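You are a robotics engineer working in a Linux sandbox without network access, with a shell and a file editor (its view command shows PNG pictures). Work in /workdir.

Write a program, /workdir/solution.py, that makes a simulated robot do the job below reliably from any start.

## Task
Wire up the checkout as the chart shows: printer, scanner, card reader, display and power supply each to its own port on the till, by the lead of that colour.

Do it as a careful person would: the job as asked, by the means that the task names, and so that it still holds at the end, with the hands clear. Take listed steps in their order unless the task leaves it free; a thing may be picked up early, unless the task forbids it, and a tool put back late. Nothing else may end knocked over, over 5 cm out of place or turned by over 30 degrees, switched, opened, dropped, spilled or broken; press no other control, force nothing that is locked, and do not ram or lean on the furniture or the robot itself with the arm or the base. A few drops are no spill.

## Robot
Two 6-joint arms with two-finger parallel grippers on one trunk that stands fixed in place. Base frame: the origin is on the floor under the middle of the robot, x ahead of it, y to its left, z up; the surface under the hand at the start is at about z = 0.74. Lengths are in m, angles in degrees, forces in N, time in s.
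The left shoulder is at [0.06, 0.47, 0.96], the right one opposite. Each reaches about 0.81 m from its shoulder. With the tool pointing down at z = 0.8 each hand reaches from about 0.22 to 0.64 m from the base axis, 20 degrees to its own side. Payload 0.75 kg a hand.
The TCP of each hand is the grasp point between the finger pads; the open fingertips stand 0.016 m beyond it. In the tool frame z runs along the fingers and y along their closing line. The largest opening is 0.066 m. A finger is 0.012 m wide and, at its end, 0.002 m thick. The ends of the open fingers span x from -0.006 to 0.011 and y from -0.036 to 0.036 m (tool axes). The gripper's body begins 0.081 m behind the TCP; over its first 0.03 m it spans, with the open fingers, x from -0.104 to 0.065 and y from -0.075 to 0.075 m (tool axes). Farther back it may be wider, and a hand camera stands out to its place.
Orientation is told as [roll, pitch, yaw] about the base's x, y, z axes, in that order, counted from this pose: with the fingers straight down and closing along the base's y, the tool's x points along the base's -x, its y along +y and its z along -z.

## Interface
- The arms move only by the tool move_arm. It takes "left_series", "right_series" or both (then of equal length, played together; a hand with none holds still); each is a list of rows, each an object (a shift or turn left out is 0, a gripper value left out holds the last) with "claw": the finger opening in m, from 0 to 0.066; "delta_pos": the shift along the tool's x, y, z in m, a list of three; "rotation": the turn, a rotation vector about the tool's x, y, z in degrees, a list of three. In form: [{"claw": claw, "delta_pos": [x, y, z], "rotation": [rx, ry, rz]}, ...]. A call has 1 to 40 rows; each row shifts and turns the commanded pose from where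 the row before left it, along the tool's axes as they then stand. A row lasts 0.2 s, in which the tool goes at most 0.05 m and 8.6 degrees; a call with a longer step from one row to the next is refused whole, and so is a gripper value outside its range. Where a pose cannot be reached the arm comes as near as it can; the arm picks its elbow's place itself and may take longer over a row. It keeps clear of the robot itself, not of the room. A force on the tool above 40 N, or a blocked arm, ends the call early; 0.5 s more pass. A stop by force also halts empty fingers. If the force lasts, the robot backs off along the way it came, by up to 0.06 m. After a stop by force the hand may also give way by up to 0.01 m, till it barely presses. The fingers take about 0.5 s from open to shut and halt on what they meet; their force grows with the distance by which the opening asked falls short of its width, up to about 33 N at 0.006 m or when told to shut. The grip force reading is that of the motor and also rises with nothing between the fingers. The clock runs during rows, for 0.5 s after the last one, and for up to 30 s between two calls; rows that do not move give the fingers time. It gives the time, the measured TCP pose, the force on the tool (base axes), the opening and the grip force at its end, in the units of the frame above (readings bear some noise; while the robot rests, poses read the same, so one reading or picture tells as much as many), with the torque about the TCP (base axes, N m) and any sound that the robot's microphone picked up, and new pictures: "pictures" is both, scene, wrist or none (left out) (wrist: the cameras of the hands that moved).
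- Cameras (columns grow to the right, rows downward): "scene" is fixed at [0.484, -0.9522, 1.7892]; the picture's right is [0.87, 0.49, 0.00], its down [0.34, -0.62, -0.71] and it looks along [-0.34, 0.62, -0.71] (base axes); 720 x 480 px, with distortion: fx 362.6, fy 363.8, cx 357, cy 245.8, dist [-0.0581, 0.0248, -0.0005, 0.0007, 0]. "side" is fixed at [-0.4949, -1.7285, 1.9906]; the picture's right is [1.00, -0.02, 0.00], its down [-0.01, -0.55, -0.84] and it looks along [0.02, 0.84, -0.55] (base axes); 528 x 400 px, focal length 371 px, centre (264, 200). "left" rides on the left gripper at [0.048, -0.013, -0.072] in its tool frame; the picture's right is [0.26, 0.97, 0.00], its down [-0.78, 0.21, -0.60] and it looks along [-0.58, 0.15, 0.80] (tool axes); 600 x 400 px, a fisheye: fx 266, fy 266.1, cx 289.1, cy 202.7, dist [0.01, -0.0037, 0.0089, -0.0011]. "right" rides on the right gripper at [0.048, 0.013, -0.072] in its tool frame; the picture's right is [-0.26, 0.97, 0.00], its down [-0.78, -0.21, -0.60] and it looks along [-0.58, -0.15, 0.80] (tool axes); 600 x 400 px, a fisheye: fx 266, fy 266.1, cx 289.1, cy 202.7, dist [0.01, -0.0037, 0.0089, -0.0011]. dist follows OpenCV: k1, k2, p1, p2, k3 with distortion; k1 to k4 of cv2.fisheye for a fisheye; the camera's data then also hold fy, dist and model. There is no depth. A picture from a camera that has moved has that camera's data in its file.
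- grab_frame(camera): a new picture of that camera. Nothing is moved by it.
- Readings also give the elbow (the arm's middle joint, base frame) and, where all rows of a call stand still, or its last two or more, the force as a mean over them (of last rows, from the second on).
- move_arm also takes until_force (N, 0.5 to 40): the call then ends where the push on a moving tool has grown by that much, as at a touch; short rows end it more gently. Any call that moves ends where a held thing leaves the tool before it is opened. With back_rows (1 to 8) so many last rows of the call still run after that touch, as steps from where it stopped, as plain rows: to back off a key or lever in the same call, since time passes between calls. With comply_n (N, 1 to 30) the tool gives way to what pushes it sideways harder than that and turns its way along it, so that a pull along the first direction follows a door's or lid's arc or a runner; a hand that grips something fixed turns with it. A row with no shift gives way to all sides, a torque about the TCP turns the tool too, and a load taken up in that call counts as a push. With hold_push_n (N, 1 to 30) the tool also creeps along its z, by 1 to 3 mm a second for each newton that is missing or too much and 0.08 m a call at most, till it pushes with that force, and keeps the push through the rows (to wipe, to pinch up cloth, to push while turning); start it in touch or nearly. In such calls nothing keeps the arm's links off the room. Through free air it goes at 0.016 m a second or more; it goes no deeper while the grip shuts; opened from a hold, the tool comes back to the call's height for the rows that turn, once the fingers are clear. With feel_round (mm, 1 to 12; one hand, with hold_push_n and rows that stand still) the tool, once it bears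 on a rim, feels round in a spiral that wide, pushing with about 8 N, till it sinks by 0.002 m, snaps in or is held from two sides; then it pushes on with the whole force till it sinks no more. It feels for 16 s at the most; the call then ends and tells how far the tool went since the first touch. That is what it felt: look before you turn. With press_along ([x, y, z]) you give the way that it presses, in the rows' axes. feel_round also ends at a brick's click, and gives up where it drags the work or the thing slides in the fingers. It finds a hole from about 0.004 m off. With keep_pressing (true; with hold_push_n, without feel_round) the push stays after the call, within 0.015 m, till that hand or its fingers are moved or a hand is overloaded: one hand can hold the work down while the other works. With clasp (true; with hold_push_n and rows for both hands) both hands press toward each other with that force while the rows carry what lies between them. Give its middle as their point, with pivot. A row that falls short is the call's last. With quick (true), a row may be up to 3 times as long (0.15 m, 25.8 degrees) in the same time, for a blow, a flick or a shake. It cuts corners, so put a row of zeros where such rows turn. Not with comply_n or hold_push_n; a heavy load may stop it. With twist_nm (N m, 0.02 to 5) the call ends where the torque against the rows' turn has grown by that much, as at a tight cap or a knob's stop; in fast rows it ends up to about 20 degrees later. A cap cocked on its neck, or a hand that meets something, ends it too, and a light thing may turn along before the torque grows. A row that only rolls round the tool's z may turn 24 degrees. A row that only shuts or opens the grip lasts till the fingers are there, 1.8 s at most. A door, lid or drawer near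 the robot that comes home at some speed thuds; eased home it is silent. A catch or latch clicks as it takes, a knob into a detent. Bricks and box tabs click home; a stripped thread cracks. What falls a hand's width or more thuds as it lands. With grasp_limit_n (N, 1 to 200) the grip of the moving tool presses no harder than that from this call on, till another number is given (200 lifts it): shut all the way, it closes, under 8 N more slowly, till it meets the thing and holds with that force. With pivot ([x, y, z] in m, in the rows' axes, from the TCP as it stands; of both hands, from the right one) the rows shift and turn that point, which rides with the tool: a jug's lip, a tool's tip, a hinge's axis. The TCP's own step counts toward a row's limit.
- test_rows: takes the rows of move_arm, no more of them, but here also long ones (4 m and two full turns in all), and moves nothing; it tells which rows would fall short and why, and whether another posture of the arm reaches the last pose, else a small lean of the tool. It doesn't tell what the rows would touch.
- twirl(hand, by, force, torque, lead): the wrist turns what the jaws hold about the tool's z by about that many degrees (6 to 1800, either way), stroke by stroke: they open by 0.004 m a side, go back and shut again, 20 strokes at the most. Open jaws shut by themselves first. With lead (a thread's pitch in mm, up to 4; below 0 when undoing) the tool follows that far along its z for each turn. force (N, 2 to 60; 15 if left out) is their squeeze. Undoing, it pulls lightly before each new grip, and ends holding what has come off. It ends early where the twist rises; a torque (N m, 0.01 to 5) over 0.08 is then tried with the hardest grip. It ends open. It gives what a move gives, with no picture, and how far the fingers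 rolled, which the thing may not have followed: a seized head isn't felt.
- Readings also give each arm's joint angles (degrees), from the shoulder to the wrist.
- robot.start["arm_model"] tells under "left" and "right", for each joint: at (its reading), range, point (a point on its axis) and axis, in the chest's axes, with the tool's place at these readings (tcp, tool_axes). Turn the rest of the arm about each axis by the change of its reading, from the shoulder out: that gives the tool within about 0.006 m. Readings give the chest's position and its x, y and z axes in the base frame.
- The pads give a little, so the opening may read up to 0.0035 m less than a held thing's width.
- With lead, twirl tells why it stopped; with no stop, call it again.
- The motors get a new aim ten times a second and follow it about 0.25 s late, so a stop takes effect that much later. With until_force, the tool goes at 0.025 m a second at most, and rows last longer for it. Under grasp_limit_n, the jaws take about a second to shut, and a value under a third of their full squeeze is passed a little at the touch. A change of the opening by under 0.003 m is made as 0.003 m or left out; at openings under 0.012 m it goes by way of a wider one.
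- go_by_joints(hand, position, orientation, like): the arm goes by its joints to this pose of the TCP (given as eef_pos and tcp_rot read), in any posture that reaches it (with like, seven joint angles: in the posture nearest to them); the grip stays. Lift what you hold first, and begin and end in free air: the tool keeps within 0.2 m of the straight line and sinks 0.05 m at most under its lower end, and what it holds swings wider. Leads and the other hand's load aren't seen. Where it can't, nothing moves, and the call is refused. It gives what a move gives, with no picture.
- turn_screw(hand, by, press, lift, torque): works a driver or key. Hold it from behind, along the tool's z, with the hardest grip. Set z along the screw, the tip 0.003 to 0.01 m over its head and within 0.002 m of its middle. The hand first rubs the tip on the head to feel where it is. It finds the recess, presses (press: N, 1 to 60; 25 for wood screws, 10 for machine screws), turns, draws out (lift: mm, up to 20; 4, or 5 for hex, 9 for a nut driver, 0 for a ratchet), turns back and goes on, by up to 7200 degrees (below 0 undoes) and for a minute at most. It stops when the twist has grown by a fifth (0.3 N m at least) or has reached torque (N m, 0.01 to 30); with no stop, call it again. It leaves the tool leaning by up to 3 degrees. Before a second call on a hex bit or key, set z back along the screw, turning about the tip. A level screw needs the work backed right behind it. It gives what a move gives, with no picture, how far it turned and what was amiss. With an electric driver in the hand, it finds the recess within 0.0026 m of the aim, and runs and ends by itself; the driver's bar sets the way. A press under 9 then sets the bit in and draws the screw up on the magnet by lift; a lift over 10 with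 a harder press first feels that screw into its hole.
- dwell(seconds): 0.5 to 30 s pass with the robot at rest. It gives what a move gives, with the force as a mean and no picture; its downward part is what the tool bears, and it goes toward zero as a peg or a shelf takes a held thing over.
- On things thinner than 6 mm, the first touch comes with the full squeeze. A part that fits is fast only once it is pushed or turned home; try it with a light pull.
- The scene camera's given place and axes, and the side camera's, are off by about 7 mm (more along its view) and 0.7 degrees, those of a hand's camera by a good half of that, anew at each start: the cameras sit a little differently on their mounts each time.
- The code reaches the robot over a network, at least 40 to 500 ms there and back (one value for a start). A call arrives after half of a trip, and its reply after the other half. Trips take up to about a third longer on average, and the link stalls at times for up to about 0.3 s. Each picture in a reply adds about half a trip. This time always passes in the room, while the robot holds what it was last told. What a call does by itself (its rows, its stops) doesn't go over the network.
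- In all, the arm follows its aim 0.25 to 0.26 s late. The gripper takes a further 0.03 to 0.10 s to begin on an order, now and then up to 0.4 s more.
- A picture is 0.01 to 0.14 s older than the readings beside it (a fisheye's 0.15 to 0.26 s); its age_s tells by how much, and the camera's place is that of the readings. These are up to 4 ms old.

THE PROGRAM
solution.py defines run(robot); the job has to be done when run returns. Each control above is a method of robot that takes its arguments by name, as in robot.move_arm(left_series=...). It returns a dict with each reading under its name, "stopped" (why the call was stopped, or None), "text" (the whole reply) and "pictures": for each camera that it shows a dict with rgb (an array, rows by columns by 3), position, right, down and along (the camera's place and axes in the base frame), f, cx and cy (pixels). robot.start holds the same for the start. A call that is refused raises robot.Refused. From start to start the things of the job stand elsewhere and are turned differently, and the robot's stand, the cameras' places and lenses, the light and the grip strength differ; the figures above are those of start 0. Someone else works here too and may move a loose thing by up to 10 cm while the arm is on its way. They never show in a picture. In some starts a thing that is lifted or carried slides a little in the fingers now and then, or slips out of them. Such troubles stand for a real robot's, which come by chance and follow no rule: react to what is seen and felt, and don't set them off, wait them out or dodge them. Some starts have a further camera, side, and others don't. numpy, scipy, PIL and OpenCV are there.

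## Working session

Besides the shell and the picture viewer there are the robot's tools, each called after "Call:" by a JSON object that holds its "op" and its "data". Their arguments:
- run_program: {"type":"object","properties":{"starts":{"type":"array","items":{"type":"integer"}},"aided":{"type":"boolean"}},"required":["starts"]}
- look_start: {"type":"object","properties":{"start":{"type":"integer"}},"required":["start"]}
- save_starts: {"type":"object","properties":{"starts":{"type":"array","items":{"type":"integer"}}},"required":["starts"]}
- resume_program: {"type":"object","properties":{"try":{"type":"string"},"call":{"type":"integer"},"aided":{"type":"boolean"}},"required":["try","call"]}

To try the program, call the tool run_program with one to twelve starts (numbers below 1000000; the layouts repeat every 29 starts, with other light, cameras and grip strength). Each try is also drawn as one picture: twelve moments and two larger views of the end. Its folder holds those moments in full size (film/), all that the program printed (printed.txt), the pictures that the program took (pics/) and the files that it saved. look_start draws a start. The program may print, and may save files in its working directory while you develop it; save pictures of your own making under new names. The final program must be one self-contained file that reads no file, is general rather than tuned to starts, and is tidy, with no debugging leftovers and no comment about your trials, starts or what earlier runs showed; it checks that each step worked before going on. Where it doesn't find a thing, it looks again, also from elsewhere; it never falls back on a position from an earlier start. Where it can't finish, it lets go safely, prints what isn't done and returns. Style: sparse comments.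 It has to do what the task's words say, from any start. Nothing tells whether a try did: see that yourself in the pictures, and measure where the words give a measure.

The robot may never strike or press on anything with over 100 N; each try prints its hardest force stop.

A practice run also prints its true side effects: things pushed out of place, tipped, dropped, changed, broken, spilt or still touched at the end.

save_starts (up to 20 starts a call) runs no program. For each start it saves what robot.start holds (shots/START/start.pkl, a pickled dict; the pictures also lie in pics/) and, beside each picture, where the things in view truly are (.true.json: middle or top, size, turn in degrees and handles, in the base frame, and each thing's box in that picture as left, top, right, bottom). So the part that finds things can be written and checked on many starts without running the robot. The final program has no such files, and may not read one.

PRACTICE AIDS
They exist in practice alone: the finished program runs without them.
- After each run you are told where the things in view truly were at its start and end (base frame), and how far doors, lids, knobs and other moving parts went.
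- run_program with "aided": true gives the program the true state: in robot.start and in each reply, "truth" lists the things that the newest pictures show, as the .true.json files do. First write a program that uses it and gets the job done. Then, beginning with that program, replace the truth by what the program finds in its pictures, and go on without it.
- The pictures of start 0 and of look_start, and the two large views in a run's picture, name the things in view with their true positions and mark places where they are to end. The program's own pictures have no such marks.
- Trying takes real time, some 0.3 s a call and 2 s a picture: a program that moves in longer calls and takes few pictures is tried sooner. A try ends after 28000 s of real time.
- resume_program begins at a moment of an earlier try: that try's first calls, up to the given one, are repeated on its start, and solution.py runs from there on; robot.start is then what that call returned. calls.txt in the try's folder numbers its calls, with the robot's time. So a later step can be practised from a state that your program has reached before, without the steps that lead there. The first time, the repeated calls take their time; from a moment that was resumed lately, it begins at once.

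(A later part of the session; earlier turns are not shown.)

View /workdir/v/a.png

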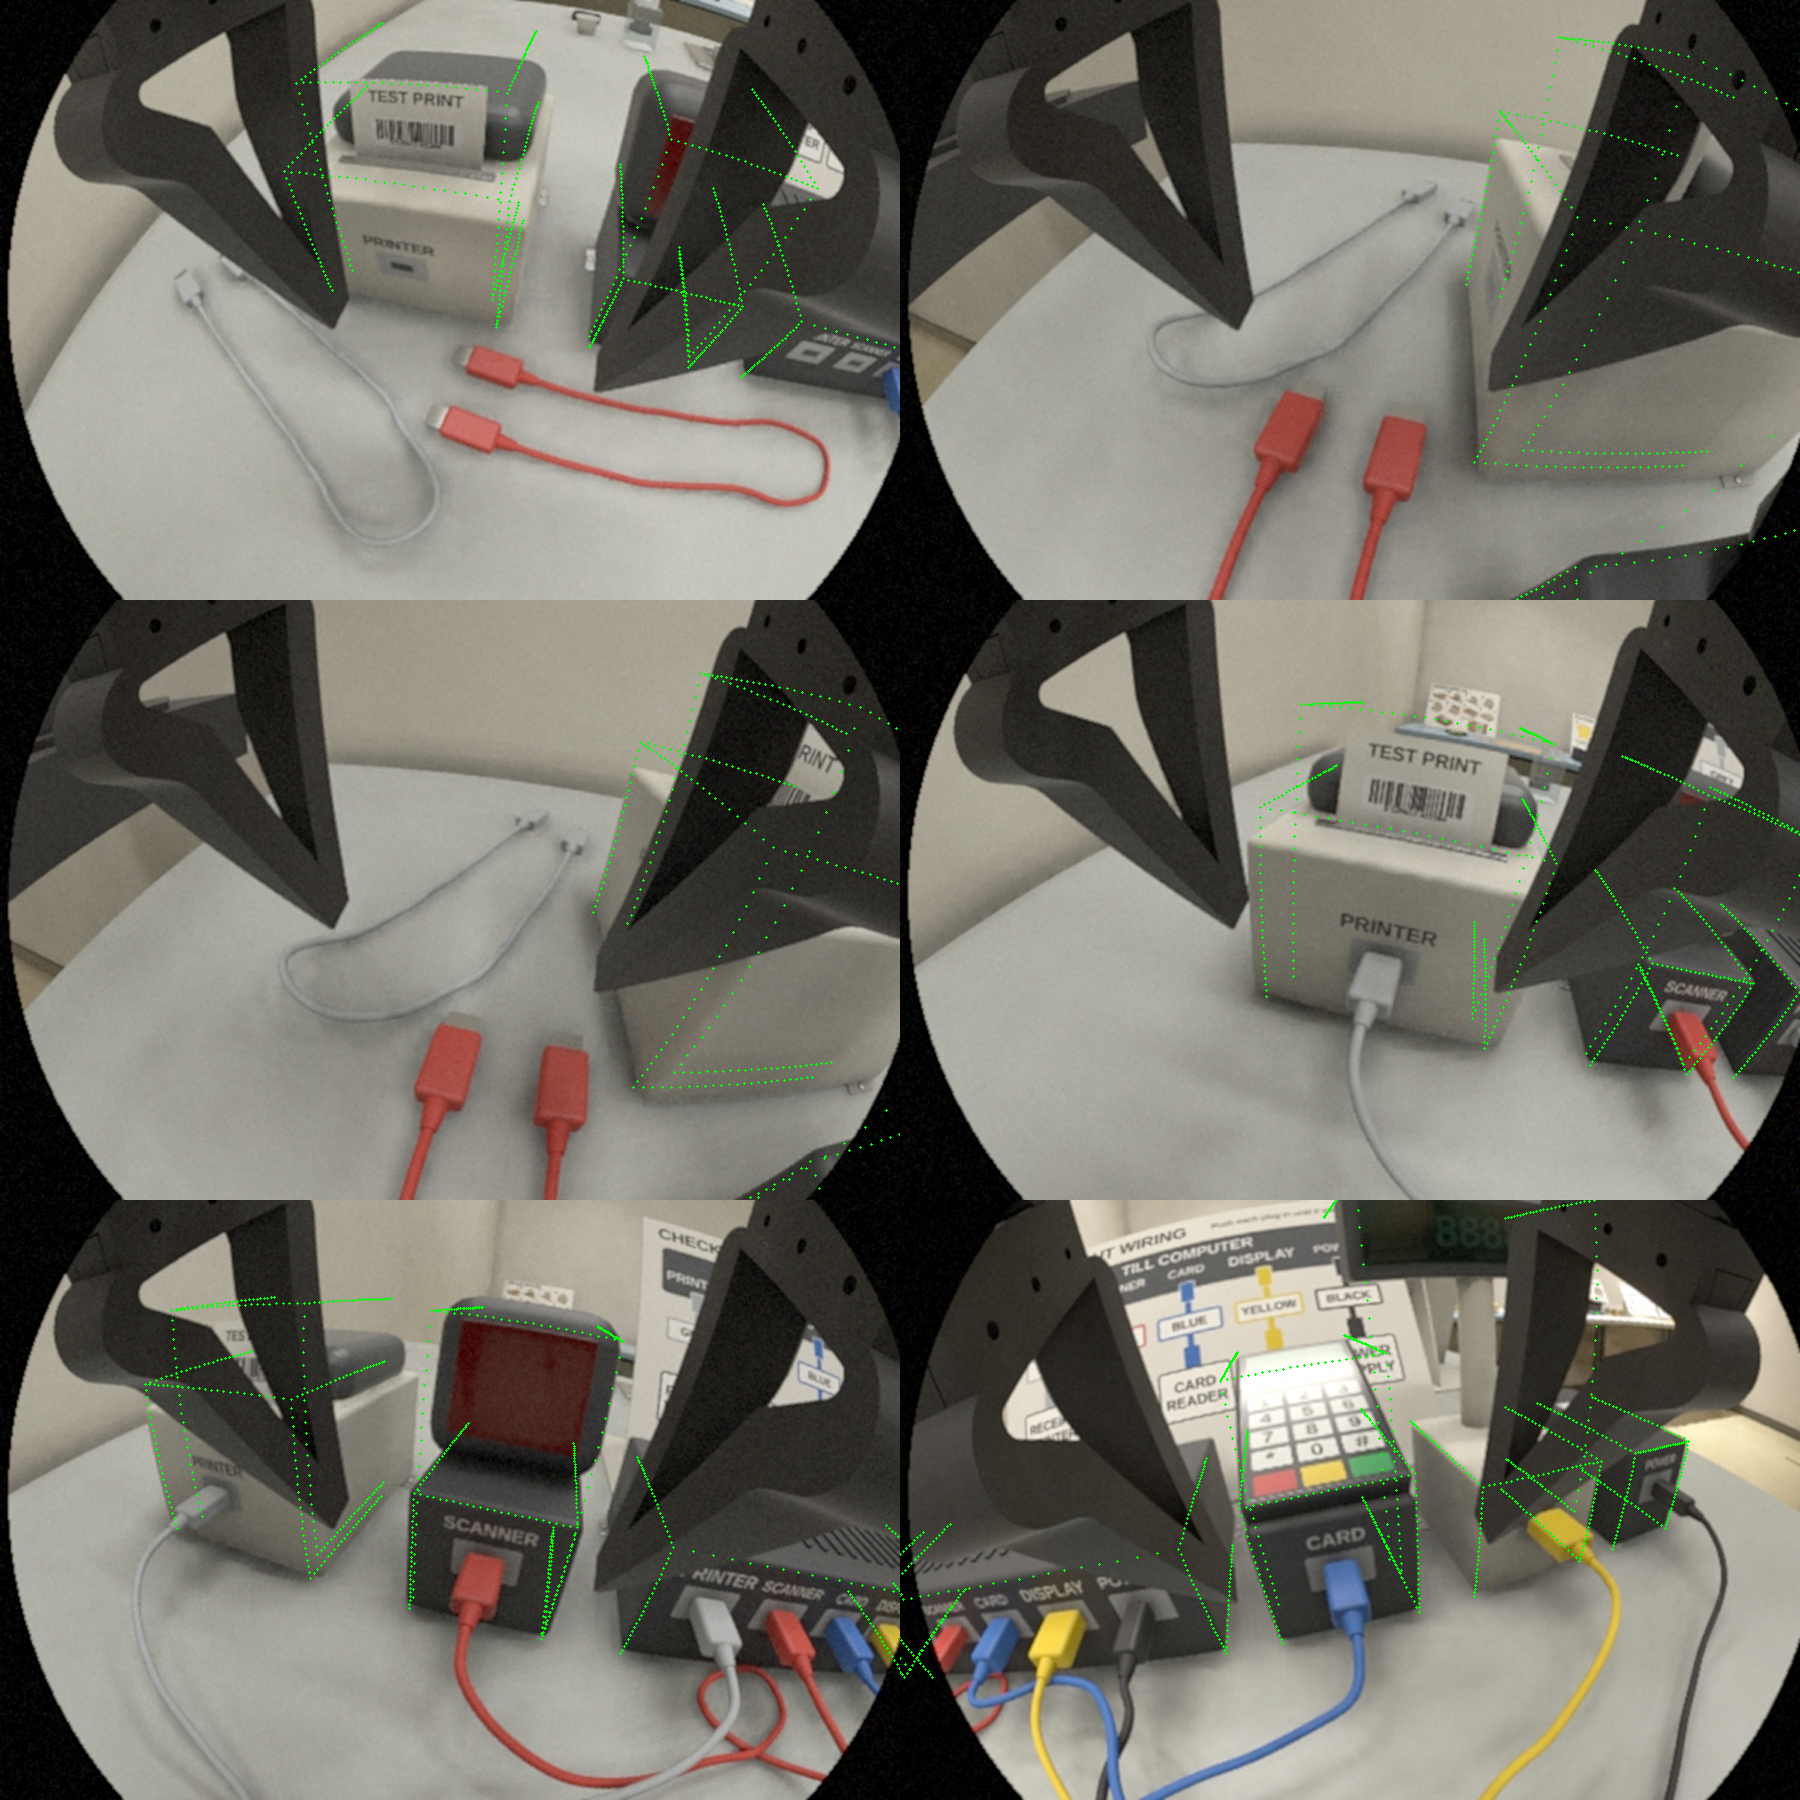

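```bash
cd /workdir && ls && wc -l src/*.py && cat src/d_arm.py
```

```text
__pycache__
aid.py
an11.py
an13.py
an13b.py
an13c.py
an9.py
arm1.py
arm2.py
arm3.py
arm4.py
arm5.py
ba.py
ba2.py
ba3.pkl
ba3.py
ba_views.pkl
base.py
bd1.py
bd2.py
bd3.py
bias.py
build.sh
bx.py
c1.py
cal_finger.py
cal_mask.py
cl.py
close.pkl
close2.pkl
core.py
e1.py
e2.py
ed.py
ev.pkl
ev.py
ev2.py
ev3.py
evv.py
fs.py
g1.py
g10.py
g11.py
g12.py
g13.py
g14.py
g2.py
g3.py
g4.py
g5.py
g6.py
g7.py
g8.py
g9.py
geo.py
gp.py
h1.py
h2.py
h3.py
h4.py
h5.py
h6.py
h7.py
h8.py
hand2.pkl
hv.py
hv2.py
i1.py
i2.py
i3.py
i4.py
k1.py
k2.py
k3.py
kin.py
lag1.py
lag2.py
lag3.py
lay.py
lay2.py
lay3.py
lk.py
m1.py
m2.pkl
m2.py
m3.py
m4.py
m5.py
m6.py
m7.py
mont.py
mos.py
mos2.py
mos3.py
mos4.py
mos5.py
mounts.pkl
od.py
oo.py
p1.py
p2.py
p3.py
p4.py
p5.py
p6.py
pics
pk.py
pl1.py
pl2.py
pl3.py
plate.pkl
plot.py
poses.pkl
q1.py
q2.py
q3.py
q4.py
q5.py
rc.py
rec.py
rl.py
row.py
rowS.npy
rp.py
runs
s1.py
s2.py
s3.py
sba.py
sba2.py
scenes.pkl
shots
sk1.py
sk2.py
sk3.py
sk4.py
solution.py
src
src_v1
src_v2
src_v3
src_v4
src_v5
src_v6
src_v7
src_v8
st.py
start0
t1.py
te.py
te2.py
te3.py
tp.py
tr.py
ts.py
tt.py
tune.py
tx.py
v
vis.py
vw.py
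x1.py
x2.py
x3.py
x4.py
x5.py
x6.py
x7.py
xlib.py
   154 src/a_geom.py
   124 src/b_view.py
   126 src/c_row.py
   220 src/c_zplug.py
   254 src/d_arm.py
   218 src/d_find.py
   312 src/e_plan.py
   578 src/f_job.py
  1986 total


# ---- The arms ----

COMPLIANCE = np.array([0.8, 0.17, 0.24, 0.7, 0.36, 4]) * DEG
LONGEST_LAG = 0.067

# The devices as boxes: front x, middle y, half width, height.
DEVICES = np.array([(0, 345, 57, 100), (20, 345, 50, 140), (0, 195, 34, 67), (8, 195, 35, 140), (0, 0, 119, 67),
                    (0, -185, 36, 80), (30, -185, 36, 125), (0, -290, 37, 67), (48, -290, 71, 210),
                    (0, -385, 29, 67)]) * MM
# The robot itself, in the base frame: the front and top of its mounting plate, the radius and top of an arm's foot.
PLATE, FOOT = (0.181, 0.83), (0.11, 0.93)


def skin(*lines):
    """Points along these lines (mm) on one half of the hand."""
    return np.vstack([np.linspace(a, b, 6) for line in lines for a, b in zip(line, line[1:])]) * MM


FINGER_SKIN = skin([(-1, 2, 15), (-24, 27, -54), (-24, 42, -81)], [(9, 2, 16), (18, 22, -30), (27, 29, -45), (19, 42, -81)])
HAND_SKIN = skin([(-104, 0, -81), (-104, 23, -81), (-30, 23, -81)], [(30, 30, -81), (65, 30, -65), (65, 0, -65)],
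                 [(-9, 30, -62), (-9, 76, -62), (16, 76, -62), (16, 76, -92), (-9, 76, -92)], [(-35, 25, -200), (35, 25, -200)])


def margins(joints):
    """The room that is left to the stretched arm, the straight wrist and the roll's stop; 1 is plenty."""
    q = joints / DEG
    return min((q[2] - 26) / 25, (67 - q[1]) / 8), min((q[4] - 12) / 15, (115 - abs(q[3])) / 20), (168 - abs(q[5])) / 15


class Trouble(Exception):
    """A step did not work."""


class Arm:
    """One arm. The motors' readings are corrected by what its camera has measured."""

    def __init__(self, robot, name, side, sounds):
        self.robot, self.name, self.side, self.sounds = robot, name, side, sounds
        self.shoulder, self.obstacles, self.wary = SHOULDER * [1, side, 1], DEVICES, False
        self.mount = frame(orthonormal([[0.2567 * side, 0.9665, 0], [-0.776, 0.2062 * side, -0.596],
                                        [-0.5761, 0.1529 * side, 0.803]]), [0.0482, -0.0129 * side, -0.0728])
        self.row = shift(0.495, 0.035, 0.74)
        self.zeros, self.flange, self.trim = np.zeros(6), np.eye(4), np.eye(4)
        self.take(robot.start)
        self.command, self.lead, self.astray = self.reading, np.zeros(6), True
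        self.shape = self.held = None

    def take(self, reply):
        turn = Rotation.from_euler('xyz', reply[self.name + '_tcp_rot'], degrees=True).as_matrix()
        self.reading = frame(turn @ DOWN, reply[self.name + '_eef_pos'])
        self.q = np.delete(reply[self.name + '_joint angles'], 2) * DEG
        self.opening = reply[self.name + '_opening']
        self.force = np.array(reply[self.name + '_wrist_force'])
        self.sounds += [sound for sound in ('snap', 'pop') if sound in str(reply.get('heard'))]

    def corrected(self, q, reading, zeros):
        return forward(self.side, q + zeros) @ inv(forward(self.side, q)) @ reading

    def pose(self):
        return inv(self.row) @ self.corrected(self.q, self.reading, self.zeros) @ self.flange @ self.trim

    def joints_for(self, pose):
        return inverse(self.side, self.row @ pose @ inv(self.flange @ self.trim)) - self.zeros

    def ease(self, *poses):
        """The least margin of these poses; none if the roll joint would have to go round between them."""
        joints = np.array([self.joints_for(pose) for pose in poses])
        return min(1, np.min([margins(q) for q in joints]), np.pi - np.ptp(joints[:, 5]))

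    def gaps(self, pose, opening):
        """How far the hand stays from the obstacles, the robot and the wall, and its body from the table."""
        half = np.vstack([FINGER_SKIN + [0, opening / 2, 0], HAND_SKIN])
        points, slim = apply(pose, np.vstack([half, half * [1, -1, 1]])), np.tile(half[:, 2] > -0.05, 2)
        (x, y, z), (front, middle, half_width, top) = points.T[:, :, None], self.obstacles.T
        apart = np.maximum(np.maximum(front - x, z - top), np.abs(y - middle) - half_width).min(1) + 3 * MM * slim
        in_base = apply(self.row, points)
        about_foot = np.c_[np.linalg.norm((in_base - self.shoulder)[:, :2], axis=1), in_base[:, 2]]
        behind = min((in_base[:, ::2] - PLATE).max(1).min(), (about_foot - FOOT).max(1).min())
        return apart.min(), behind, WALL - 0.015 - y.max(), z[np.tile(half[:, 2] < -0.025, 2)].min() - 0.008

    def clearance(self, pose, opening):
        return min(self.gaps(pose, opening))

    def sag(self, q):
        """How far each joint hangs off its aim, and the half width of its friction's dead band."""
        load = weight_torques(self.side, q)
        hang = load * [0, 0.165, 0.12, 0.6, 0.6, 0]
        band = np.abs(load) * [0, 0.135, 0.17, 0, 0, 0] + [0.12, 0, 0, 0.2, 0.2, 0.1]
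        return hang * DEG, band * DEG

    def call(self, control, **arguments):
        try:
            reply = control(**arguments)
        except self.robot.Refused as refusal:
            raise Trouble(str(refusal))
        self.take(reply)
        if reply['stopped'] or 'out of reach' in reply['text']:
            self.command, self.astray = forward(self.side, self.q - self.sag(self.q)[0]), True
            raise Trouble(reply['stopped'] or f'a place is out of the {self.name} hand\'s reach')
        return reply

    def play(self, rows, **options):
        return self.call(self.robot.move_arm, **{self.name + '_series': rows}, **options)

    def send(self, aims, claw=None):
        """Plays joint aims as rows; long steps are split."""
        rows = []
        for q in aims:
            target = forward(self.side, q)
            step = untwist(inv(self.command) @ target)
            parts = int(max(np.linalg.norm(step[:3]) / 0.048, np.linalg.norm(step[3:]) / (8.3 * DEG))) + 1
            for pose in [between(self.command, target, (i + 1) / parts) for i in range(parts)]:
                step, self.command = untwist(inv(self.command) @ pose), pose
                rows.append({'delta_pos': step[:3].tolist(), 'rotation': (step[3:] / DEG).tolist()})
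        if claw is not None:
            rows[0]['claw'] = float(claw)
        for first in range(0, len(rows), 40):
            self.play(rows[first:first + 40])

    def jump(self, pose):
        """Goes by the joints, through free air; this also fixes the commanded pose."""
        q = self.joints_for(pose)
        target = forward(self.side, q - self.sag(q)[0])
        angles = Rotation.from_matrix(target[:3, :3] @ DOWN).as_euler('xyz', degrees=True)
        self.call(self.robot.go_by_joints, hand=self.name, position=target[:3, 3].tolist(), orientation=angles.tolist(),
                  like=np.insert(q / DEG, 2, 0).tolist())
        self.command, self.astray = target, False

    def follow(self, poses, claw=None):
        """One row to each pose, leading every joint by its friction, and then letting it rest.

        Once a lead can catch on a seated one, it is carried in short stages and taken back if the hand stays behind.
        """
        aims, way, before, sent = [], np.zeros(6), self.q, 0
        start = checked = self.pose()
        for pose in poses:
            q = self.joints_for(pose)
            hang, band = self.sag(q)
            way = np.clip(way + (q - before) / (0.15 * DEG), -1, 1)
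            aims.append(q - hang + way * band)
            before, last = q, len(aims) == len(poses)
            if last or self.wary and self.shape and distance(checked, pose) > 0.035:
                self.send(aims[sent:] + [aims[-1], q - hang] * last, None if sent else claw)
                sent, checked = len(aims), pose
                if self.wary and self.shape and distance(self.pose(), pose) > 0.025 and self.ease(pose) > 0:
                    self.send([*aims[::-1], self.joints_for(start)])
                    self.astray = True
                    raise Trouble('the lead is caught')
        self.astray |= distance(self.pose(), poses[-1]) > 6 * MM

    def line(self, start, goal, step):
        gap = untwist(inv(start) @ goal)
        count = int(max(np.linalg.norm(gap[:3]) / step, np.linalg.norm(gap[3:]) / (7.5 * DEG))) + 1
        return [between(start, goal, (i + 1) / count) for i in range(count)]

    def move(self, goal, step=0.04, claw=None):
        self.follow(self.line(self.pose(), goal, step), claw)

    def spelled(self, pose):
        """Position and angles of a pose, with the yaw counted the way round that the roll joint takes."""
        q, (pitch, yaw, lean) = self.joints_for(pose), hand_angles(pose)
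        rolled = self.side * (q[5] + q[3] * np.cos(q[4]) - q[0]) / DEG
        return np.r_[pose[:3, 3], pitch, rolled + wrap(yaw - rolled), lean]

    def eased(self, way, opening=0.02):
        """The pose for this position and these angles, moved into easy reach and clear of the obstacles."""
        shoulder, way = apply(inv(self.row), self.shoulder), np.array(way)
        for _ in range(60):
            pose = hand_pose(way[:3], *way[3:])
            (elbow, wrist, _), (ahead, behind, aside, _) = margins(self.joints_for(pose)), self.gaps(pose, opening)
            if elbow < -0.1:
                way[:2] += 3 * MM * unit(shoulder[:2] - way[:2])
            elif wrist < 0.1 and way[3] < 15:
                way[3] += 1
            elif ahead < (0.035 if self.shape else 0.012):
                way[0] -= 3 * MM
            elif behind < 0.012:
                way[2] += 3 * MM
            elif aside < 0:
                way[1] -= 3 * MM
            else:
                break
        return pose

    def travel(self, goal, step=0.04, claw=None):
        first, last = self.spelled(self.pose()), self.spelled(goal)
        count = int(max(np.linalg.norm((last - first)[:3]) / step, np.linalg.norm((last - first)[3:]) / 7)) + 1
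        ways = np.linspace(first, last, count + 1)[1:-1]
        self.follow([self.eased(way, max(self.opening, claw or 0)) for way in ways] + [goal], claw)
        if self.astray and self.ease(goal) > 0:
            self.jump(goal)

    def pressing_aim(self, pose, point, force):
        q = self.joints_for(pose)
        torques = jacobian(self.side, q, (self.row @ pose @ point)[:3, 3])[:3].T @ self.row[:3, :3] @ force
        return q - self.sag(q)[0] + self.lead + COMPLIANCE * torques

    def advance(self, pose, point, force=(0, 0, 0)):
        """One step to pose, pressing with a point of the hand. The joints keep the lead that they have needed.

        A command far ahead of the hand counts as a blocked arm, so a hard push leans toward the arm's stiff direction.
        """
        force = np.array(force, float)
        for _ in range(60):
            aim = self.pressing_aim(pose, point, force)
            if np.linalg.norm((forward(self.side, aim) - self.reading)[:3, 3]) < LONGEST_LAG:
                break
            force -= np.sign(force[0]) * np.array([0.1, 0.3 * self.side, 0])
        self.send([aim, aim])
        return force

    def relax(self):
        self.lead = np.zeros(6)
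        self.advance(self.pose(), np.eye(4))

    def learn(self, pose, gain):
        self.lead += gain * (self.joints_for(pose) - self.joints_for(self.pose()))

    def grip(self, claw):
        self.play([{'claw': float(claw)}])

    def look(self):
        return View(self.play([{}], pictures='wrist')['pictures'][self.name], self)


def calibrate(arms, sightings):
    """Fits the row's place and each arm's true joint zeros to the camera poses that the row has shown."""
    spread = np.r_[50, 100, 2, 3, np.tile([1.2, 0.5, 0.5, 3, 2, 2.5, 0.7, 0.7, 0.8, 0.2, 0.2, 0.1], len(arms))]

    def unpack(x):
        row = frame(rot_z(x[3] * DEG), x[:3] * MM + [0.495, 0.035, 0.74])
        return row, {arm: (part[:6] * DEG, twist(part[6:] * UNIT)) for arm, part in zip(arms, x[4:].reshape(-1, 12))}

    def residuals(x):
        row, parts = unpack(x)
        out = [x / spread]
        for view, weight in sightings:
            zeros, flange = parts[view.arm]
            camera = view.arm.corrected(view.q, view.reading, zeros) @ flange @ view.arm.mount
            out.append(weight @ (untwist(inv(row @ view.camera) @ camera) / UNIT))
        return np.concatenate(out)

    x = np.zeros(len(spread))
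    for step in range(5):
        r, jac = linearise(lambda d: residuals(x + d), len(x))
        misfit = np.sum(r[len(x):].reshape(-1, 6) ** 2, 1)
        weight = np.r_[np.ones(len(x)), np.repeat(1 / (1 + misfit / 20 * (step > 1)), 6)]
        x -= np.linalg.solve(jac.T * weight @ jac, jac.T * weight @ r)
    row, parts = unpack(x)
    for arm in arms:
        arm.row, (arm.zeros, arm.flange), arm.trim = row, parts[arm], np.eye(4)
    return misfit
```

```bash
cd /workdir && cat src/e_plan.py
```

```text
# ---- Plans ----

FINGERTIP, TIP_HALF_WIDTH = np.array([4.2, 0, 15.3]) * MM, 4.8 * MM
CABLE = Shape('cable', (0, 2.2, 2.2, 2.2, 0, 0, 0, 0, 0, 0))
FREE_END, LEG, DANGLE, SEATED_X = 0.09, 0.24, 0.36, -0.02
# A hold: the hand's pitch against the plug, its lean about it, its turn (0 or 180) and its place along it.
Hold = namedtuple('Hold', 'arm pitch lean turn along', defaults=(0, 0, 0))
# A plan without a route ends in the socket. A route is the hand's way to where it lays the thing down.
Plan = namedtuple('Plan', 'merit shape pose hold route')
NO_PLAN = Plan(-np.inf, None, None, None, None)


def best(plans):
    return max(plans, key=lambda plan: plan.merit, default=NO_PLAN)


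def seat(socket):
    """A seated plug's pose. The last one is round, and is rolled to keep the hand away from the display."""
    return frame(rot_x(8 * DEG * (socket == 9)), (0, SOCKET_Y[socket], SOCKET_Z))


def skew(shape, pose, hold):
    return roll_of(shape, pose) - hold.lean


def breadth(shape, degrees):
    """How wide a thing is between the pads when it is skewed by this much."""
    return 2 * shape.half[1:] @ np.abs([np.cos(degrees * DEG), np.sin(degrees * DEG)]) if shape.length else 2 * shape.radius


def squared(pose, hold):
    """The thing's pose once the pads have turned it square to them."""
    return unrolled(pose) @ frame(rot_x(hold.lean * DEG))


def grasp_pose(shape, pose, hold, height=0):
    """The hand's pose with its fingertips beside a lying thing, as deep as the table lets them; or that much above it."""
    square = squared(pose, hold)
    hand = square @ hand_pose((hold.along - shape.length / 2, 0, 0), hold.pitch, hold.turn) @ shift(*-FINGERTIP)
    wide = breadth(shape, skew(shape, pose, hold)) / 2 + 5 * MM
    corners = apply(hand, FINGERTIP + lattice([-TIP_HALF_WIDTH, TIP_HALF_WIDTH], [-wide, wide], [0]))
    floor = max(1.5 - abs(hold.lean) / 30, 0.5) * MM if shape.length else -1 * MM
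    deepest = TIP_HALF_WIDTH * abs(np.sin(hold.pitch * DEG)) - shape.half_height + floor
    return shift(*square[:3, 2] * (max((floor - corners[:, 2].min()) / square[2, 2], deepest) + height)) @ hand


def held_pose(shape, pose, hold):
    return inv(grasp_pose(shape, pose, hold)) @ squared(pose, hold)


def ease_of_grasp(shape, pose, hold):
    grasp = grasp_pose(shape, pose, hold)
    poses = grasp, shift(*0.06 * squared(pose, hold)[:3, 2]) @ grasp
    ease, opening = hold.arm.ease(*poses), breadth(shape, skew(shape, pose, hold)) + 12 * MM
    return min(ease, *(hold.arm.clearance(at, opening) / (8 * MM) for at in poses)) if ease > 0 else ease


def ease_of_insertion(arm, held, socket):
    home = seat(socket) @ inv(held)
    ease = arm.ease(home, shift(-0.04) @ home)
    return min(ease, arm.clearance(home, 0.02) / (6 * MM)) if ease > 0 else ease


def merit(shape, pose, hold, ease):
    if ease <= 0:
        return -np.inf
    awry = min(abs(skew(shape, pose, hold)), 20) / 40 + abs(hold.lean) / 150
    slant = abs(hold.pitch) / 120 if shape is CABLE else abs(hold.pitch + 25) / 80
    return np.sqrt(ease) - awry - slant - hold.turn / 900 - 25 * abs(hold.along)


def bearing(vector):
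    return np.arctan2(vector[1], vector[0]) / DEG


class Planner:
    """Finds ways to bring a plug to one socket, given where the lead's other end is. Boldness gives chance a say."""

    def __init__(self, arms, table, socket, other_end, random, boldness):
        self.arms, self.table, self.other_end, self.random, self.boldness = arms, table, other_end, random, boldness
        self.anchored = other_end is not None and other_end[0] == SEATED_X
        self.shape = shape = PLUGS[SOCKET_LEAD[socket]]
        self.taken, self.foreign = table.taken(), table.taken(shape.colour)
        holds = [Hold(arm, pitch, along=along * MM) for arm in arms for pitch in range(-40, -9, 5) for along in (0, -5, 5)]
        eases = [ease_of_insertion(hold.arm, held_pose(shape, lying(shape, 0, 0, 0), hold), socket) for hold in holds]
        self.takers = [(hold, ease) for hold, ease in zip(holds, eases) if ease > 0]

    def best_taker(self):
        flat = lying(self.shape, 0, 0, 0)
        return best(Plan(merit(self.shape, flat, hold, ease), self.shape, flat, hold, None) for hold, ease in self.takers).hold

    def chance(self):
        return self.random.random() * self.boldness

    def crowding(self, shape, pose, along):
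        """How much of the fingers' room to the left and right of a thing is taken by cables and plugs."""
        level = frame(rot_z(heading(pose) * DEG), middle_of(shape, pose))
        wide = breadth(shape, roll_of(shape, pose)) / 2

        def zone(*gaps):
            aside = wide + np.array(gaps) * MM
            return apply(level, [lattice(along + np.arange(-6, 7, 1.5) * MM, side * aside, [0]) for side in (1, -1)])

        plugs = [(np.abs(apply(inv(other), zone(2, 5)) - body.centre)[..., :2] < body.half[:2]).all(2).any(1)
                 for colour, body in PLUGS.items() for quality, other in self.table.plugs[colour]
                 if quality > CLEAR and not (body is shape and same_plug(shape, pose, other))]
        return (read_map(self.foreign, zone(1, 2.5, 4, 5.5, 7)).mean(1) + read_map(self.taken, zone(5, 7)).mean(1) / 3
                + np.any(plugs, 0))

    def covered(self, plug):
        """Whether another lead runs across the front of a plug."""
        front = apply(unrolled(plug), [lattice([x], np.arange(-4, 5, 2), [0]) * MM for x in range(-10, 16, 2)])
        return read_map(self.foreign, front).mean(1).max() > 0.6

    def holds(self, shape, pose, pairs):
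        """Plans to take a thing in each of these holds, which come with a bound on their ease; the best come first."""
        crowds = {along: self.crowding(shape, pose, along).mean() for along in {hold.along for hold, _ in pairs}}
        plans = [Plan(merit(shape, pose, hold, min(ease, ease_of_grasp(shape, pose, hold))) - 3 * crowds[hold.along]
                      + self.chance() / 2, shape, pose, hold, None) for hold, ease in pairs]
        return sorted((plan for plan in plans if plan.merit > -np.inf), key=lambda plan: -plan.merit)

    def direct(self, plug):
        """A hold in which the plug can go straight into the socket."""
        rolled = roll_of(self.shape, plug)
        give = 18 if self.shape.half_width < 1.3 * self.shape.half_height else 11
        leans = {np.clip(rolled * (abs(rolled) > 5), -38, 38) + step for step in (0, -give / 2, give / 2, 1 - give, give - 1)}
        return best(self.holds(self.shape, plug, [(hold._replace(lean=lean), ease) for hold, ease in self.takers for lean in leans
                                                  if abs(lean) <= 38 and abs(lean - rolled) <= give + 2]))

    def handiness(self, plug):
        """How well a plug at this spot could be taken to the socket, even if it springs round a little."""
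        turns = [plug @ frame(rot_z(degrees * DEG)) for degrees in (0, -25, 25)]
        eases = [max([min(ease, ease_of_grasp(self.shape, pose, hold)) for hold, ease in self.takers
                      if not hold.along and hold.pitch % 10], default=0) for pose in turns]
        return np.sqrt(np.clip(eases, 0, 1)).mean() if eases[0] > 0 else -np.inf

    def spots(self, shape, pose):
        """Places to lay a thing on, each with its cost and the pose that the plug will have; the cheapest come first.

        A plug that its lead has rolled over goes to the far side of the other end, where the lead lies slack.
        A lead with no end seated must not swing over the table's edge.
        """
        ahead, here = FREE_END * (shape is CABLE), middle_of(shape, pose)[:2]
        footprint = lattice(np.arange(-30, 28, 3), np.arange(-18, 19, 3)) * MM
        twisted = abs(roll_of(shape, pose)) > 30 and not shape.round
        spots = []
        for *place, degrees in lattice(np.arange(-0.2, -0.05, 0.02), np.arange(-0.45, 0.49, 0.03), np.arange(-90, 91, 30)):
            plug = lying(self.shape, *(place + turned(np.array([ahead, 0]), degrees)[0]), degrees)
            way = np.linalg.norm(place - here)
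            cost = 4 * abs(plug[0, 3] + 0.11) + abs(wrap(degrees - heading(pose))) / 600 + way + self.chance()
            if self.other_end is not None:
                chord = place - self.other_end
                span = np.linalg.norm(chord)
                if span > min(max(np.linalg.norm(here - self.other_end), 0.15) if ahead else 1, 0.38):
                    continue
                if twisted:
                    same_side = chord[1] * (here - self.other_end)[1] > 0
                    cost += 5 * abs(span - 0.15) + abs(degrees - np.sign(chord[1]) * 20) / 90 + 0.5 * same_side - way
            if not self.anchored:
                cost += 6 * max(TABLE_EDGE - apply(plug, (-LEG - 0.02, 0, 0))[0], 0)
            if ahead or twisted:
                cost += 8 * max(FREE_END - way, 0)
            cost += 4 * read_map(self.taken, middle_of(self.shape, plug)[:2] + turned(footprint, degrees)).mean()
            spots.append((cost, (*place, degrees), plug))
        return sorted(spots, key=lambda entry: entry[0])

    def cable_holds(self, pose, pitches=(0, -12, 12)):
        return self.holds(CABLE, pose, [(Hold(*choice), 1) for choice in product(self.arms, pitches, (0, -10, 10), (0, 180))])

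    def relay(self, shape, pose):
        """A hold, and a bare spot to lay the thing on from which the plug can be taken to the socket."""
        rolled, plan = roll_of(shape, pose) * (shape is not CABLE), NO_PLAN
        edgewise = round(rolled / 90)
        leans = np.clip(rolled - 90 * edgewise, -20, 20) + np.array([0, -7, 7, -14, 14])
        givers = self.cable_holds(pose)[:16] if shape is CABLE else self.holds(shape, pose, [
            (Hold(*choice), 1) for choice in product(self.arms, (-25, -35, -12, 0, 12), leans, (0, 180), (0, -8 * MM, 8 * MM))])[:16]
        for cost, spot, plug in self.spots(shape, pose) if givers else ():
            if givers[0].merit + 1 - cost < plan.merit:
                break
            taking = self.handiness(plug) - cost
            for giver in givers:
                if taking + giver.merit > plan.merit:
                    hold = giver.hold._replace(lean=-30 * edgewise)
                    laid = lying(shape, *spot, 60 * edgewise)
                    ease = ease_of_grasp(shape, laid, hold)
                    if ease > 0:
                        drop = shift(z=2 * MM) @ squared(laid, hold) @ inv(held_pose(shape, pose, giver.hold))
                        route = [shift(z=0.06) @ drop, drop] if shape is not CABLE else [
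                            shift(z=0.12) @ grasp_pose(shape, pose, giver.hold), shift(*0.06 * laid[:2, 0], 0.12) @ drop, drop]
                        if hold.arm.ease(*route[-2:]) > 0:
                            plan = best([plan, giver._replace(merit=taking + giver.merit + np.sqrt(ease) - 1, route=route)])
        return plan

    def for_plug(self, plug):
        plan = self.direct(plug)
        if plan.merit < 0:
            relay = self.relay(self.shape, plug)
            plan = best([plan, relay._replace(merit=relay.merit / 3 - 0.6)])
        return plan

    def grips(self, end, cost_of):
        """Places to take the cable at, headed toward this end, with their costs; the cheapest come first."""
        grips = []
        for place, degrees in zip(*(part[::3] for part in self.table.strands(self.shape.colour))):
            ahead, aside = np.abs(along := turned(end - place, -degrees)[0])
            pose = lying(CABLE, *place, degrees + 180 * (along[0] < 0))
            if place[0] > TABLE_EDGE + 0.008:
                grips.append((cost_of(ahead, aside) + 4 * self.crowding(CABLE, pose, 0).mean() + self.chance(), pose))
        return sorted(grips, key=lambda grip: grip[0])

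    def tug(self, plug):
        """A way to move a plug by its cable. Without a plug in sight, the cable is taken where it gets out of sight."""
        places = self.table.strands(self.shape.colour)[0]
        if len(places) < 10:
            return NO_PLAN
        ends = places[places[:, 0] < TABLE_EDGE + 0.012]
        hanging = plug is None and len(ends) and self.chance() < 0.4
        if plug is None:
            ends = ends if hanging else places
            away = np.linalg.norm(ends - (places.mean(0) if self.other_end is None else self.other_end), axis=1)
            end = ends[np.argmax(away * [1 + self.chance() for _ in away])]
        else:
            end = apply(plug, (-0.04, 0, 0))[:2]
        for _, pose in self.grips(end, lambda ahead, aside: 15 * abs(ahead - 0.035) + 25 * aside)[:60:4]:
            plan = self.reel(pose) if hanging else self.relay(CABLE, pose)
            if plan.hold:
                return plan
        return NO_PLAN

    def reel(self, pose):
        """A way to lift a cable from the table's edge and lay it near the row, so that its hanging plug comes up."""
        anchor = self.other_end if self.anchored else np.array([SEATED_X, pose[1, 3]])
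        reach, plans = np.clip(np.linalg.norm(pose[:2, 3] - anchor) - 0.04, 0.1, 0.24), []
        for giver, side in product(self.cable_holds(pose)[:12], (1, -1)):
            arm, grasp, y = giver.hold.arm, grasp_pose(CABLE, pose, giver.hold), anchor[1] + 0.85 * side * reach
            pitch, yaw, _ = hand_angles(grasp) + [0, wrap(180 - 25 * side - heading(pose)), 0]
            route = [shift(z=0.05) @ grasp] + [arm.eased((-0.085, *at, pitch, yaw, 0))
                                               for at in ((anchor[1], reach + 0.02), (y, 0.08), (y, 0.03))]
            if arm.ease(*route) > -0.15 and arm.clearance(route[-1], 0.015) > 0:
                gain = np.linalg.norm((route[-1] - grasp)[:2, 3]) + route[-1][0, 3] + route[1][0, 3]
                plans.append(giver._replace(merit=giver.merit + 8 * gain, route=route))
        return best(plans)

    def beds(self, wanted_y):
        """Where the whole lead could lie: the cost, the place of its bend and its plugs' heading; the cheapest come first."""
        places, headings = lattice(np.arange(-0.235, -0.05, 0.02), np.arange(-0.5, 0.56, 0.02)), np.arange(-135, 136, 15)
        footprint = lattice(np.arange(0, 0.3, 0.01), np.arange(-0.03, 0.031, 0.005))
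        points = places[:, None, None] + turned(footprint, headings)
        x, y = np.moveaxis(points, -1, 0)
        fits = ((x > TABLE_EDGE + 0.005) & (x < 0.045) & ((x < -0.02) | (y > 0.43)) & (np.abs(y) < 0.57 - 0.05 * (y < 0))).all(2)
        others = np.zeros_like(self.foreign)
        for colour, shape in PLUGS.items():
            for quality, plug in self.table.plugs[colour] * (shape is not self.shape):
                others[np.linalg.norm(PLACES - middle_of(shape, plug)[:2], axis=-1) < 0.03] = quality > CLEAR
        points = points[fits]
        costs = (read_map(self.foreign, points) * (3 + 20 * footprint[:, 0]) + 10 * read_map(others, points)).mean(1)
        costs += 8 * np.maximum(-0.17 - points[:, -1, 0], 0) + 3 * np.abs(points[..., 1] - wanted_y).mean(1)
        costs += self.boldness * self.random.random(len(costs))
        i, j = np.nonzero(fits)
        return [(costs[k], places[i[k]], headings[j[k]]) for k in np.argsort(costs)]

    def haul(self, end, wanted_y):
        """A way to lift the whole lead by its bend and lay it out in handy reach, given where its plugs are.

        If the arm that gets there cannot reach the bend, the other one draws the bend toward it.
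        """
        grips = self.grips(end, lambda ahead, aside: 12 * abs(np.hypot(ahead, aside) - LEG))[:24:2]
        givers = [giver._replace(merit=giver.merit - cost + grips[0][0])
                  for cost, pose in grips for giver in self.cable_holds(pose, (0, -12, 12, -24, -35))]
        givers.sort(key=lambda giver: -giver.merit)
        takers = [giver for giver in givers if any(giver.hold.arm is hold.arm for hold, _ in self.takers) and giver.merit > -0.6][:30]
        plan = NO_PLAN
        for cost, place, degrees in self.beds(wanted_y) if takers else ():
            if takers[0].merit + 1 - cost < plan.merit:
                break
            plugs = [lying(self.shape, *(place + turned(np.array([LEG, side]), degrees)[0]), degrees) for side in (-0.02, 0.02)]
            taking = min(map(self.handiness, plugs)) - cost
            for giver in takers:
                if taking + giver.merit > plan.merit:
                    route = self.sweep(giver, place, degrees, degrees - bearing(end - giver.pose[:2, 3]))
                    plan = giver._replace(merit=taking + giver.merit, route=route) if route else plan
        return plan if plan.hold else self.draw(givers, end)

    def sweep(self, giver, place, degrees, turn):
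        """The route on which a lead dangles, and is then laid down plugs first."""
        arm, grasp = giver.hold.arm, grasp_pose(CABLE, giver.pose, giver.hold)
        pitch, yaw, _ = hand_angles(grasp)
        for slant in (pitch / 2, 0, pitch):
            drop = hand_pose((*place, 0.03), slant, yaw + turn)
            start = shift(*turned(np.array([LEG + 0.02, 0]), degrees)[0], DANGLE - 0.06) @ drop
            if arm.ease(drop, start) > 0 and min(arm.clearance(pose, 0.015) for pose in (drop, start)) > 0:
                ways = [np.r_[-0.13, pose[1, 3], DANGLE, arm.spelled(pose)[3:]] for pose in (grasp, start)]
                return [*map(arm.eased, ways), start, drop]

    def draw(self, givers, end):
        """A way to draw a lead's bend to a bare place between the arms."""
        places = apply(inv(self.arms[0].row), lattice(np.arange(0.3, 0.42, 0.01), np.arange(-0.06, 0.04, 0.01), [0]))
        patch = lattice(np.arange(-0.05, 0.016, 0.004), np.arange(-0.03, 0.031, 0.004))
        plans = []
        for giver in givers[:8]:
            arm, grasp = giver.hold.arm, grasp_pose(CABLE, giver.pose, giver.hold)
            costs = [5 * read_map(self.foreign, place + turned(patch, bearing(place - end))).mean()
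                     + np.linalg.norm(place - grasp[:2, 3]) + self.chance() for place in places[:, :2]]
            for k in np.argsort(costs):
                drop = shift(*places[k, :2] - giver.pose[:2, 3], 0.005) @ grasp
                route = [shift(z=0.07) @ grasp, shift(z=0.06) @ drop, drop]
                if arm.ease(*route) > 0.1 and arm.clearance(drop, 0.015) > 0:
                    plans.append(giver._replace(merit=giver.merit - costs[k], route=route))
                    break
        return best(plans)
```

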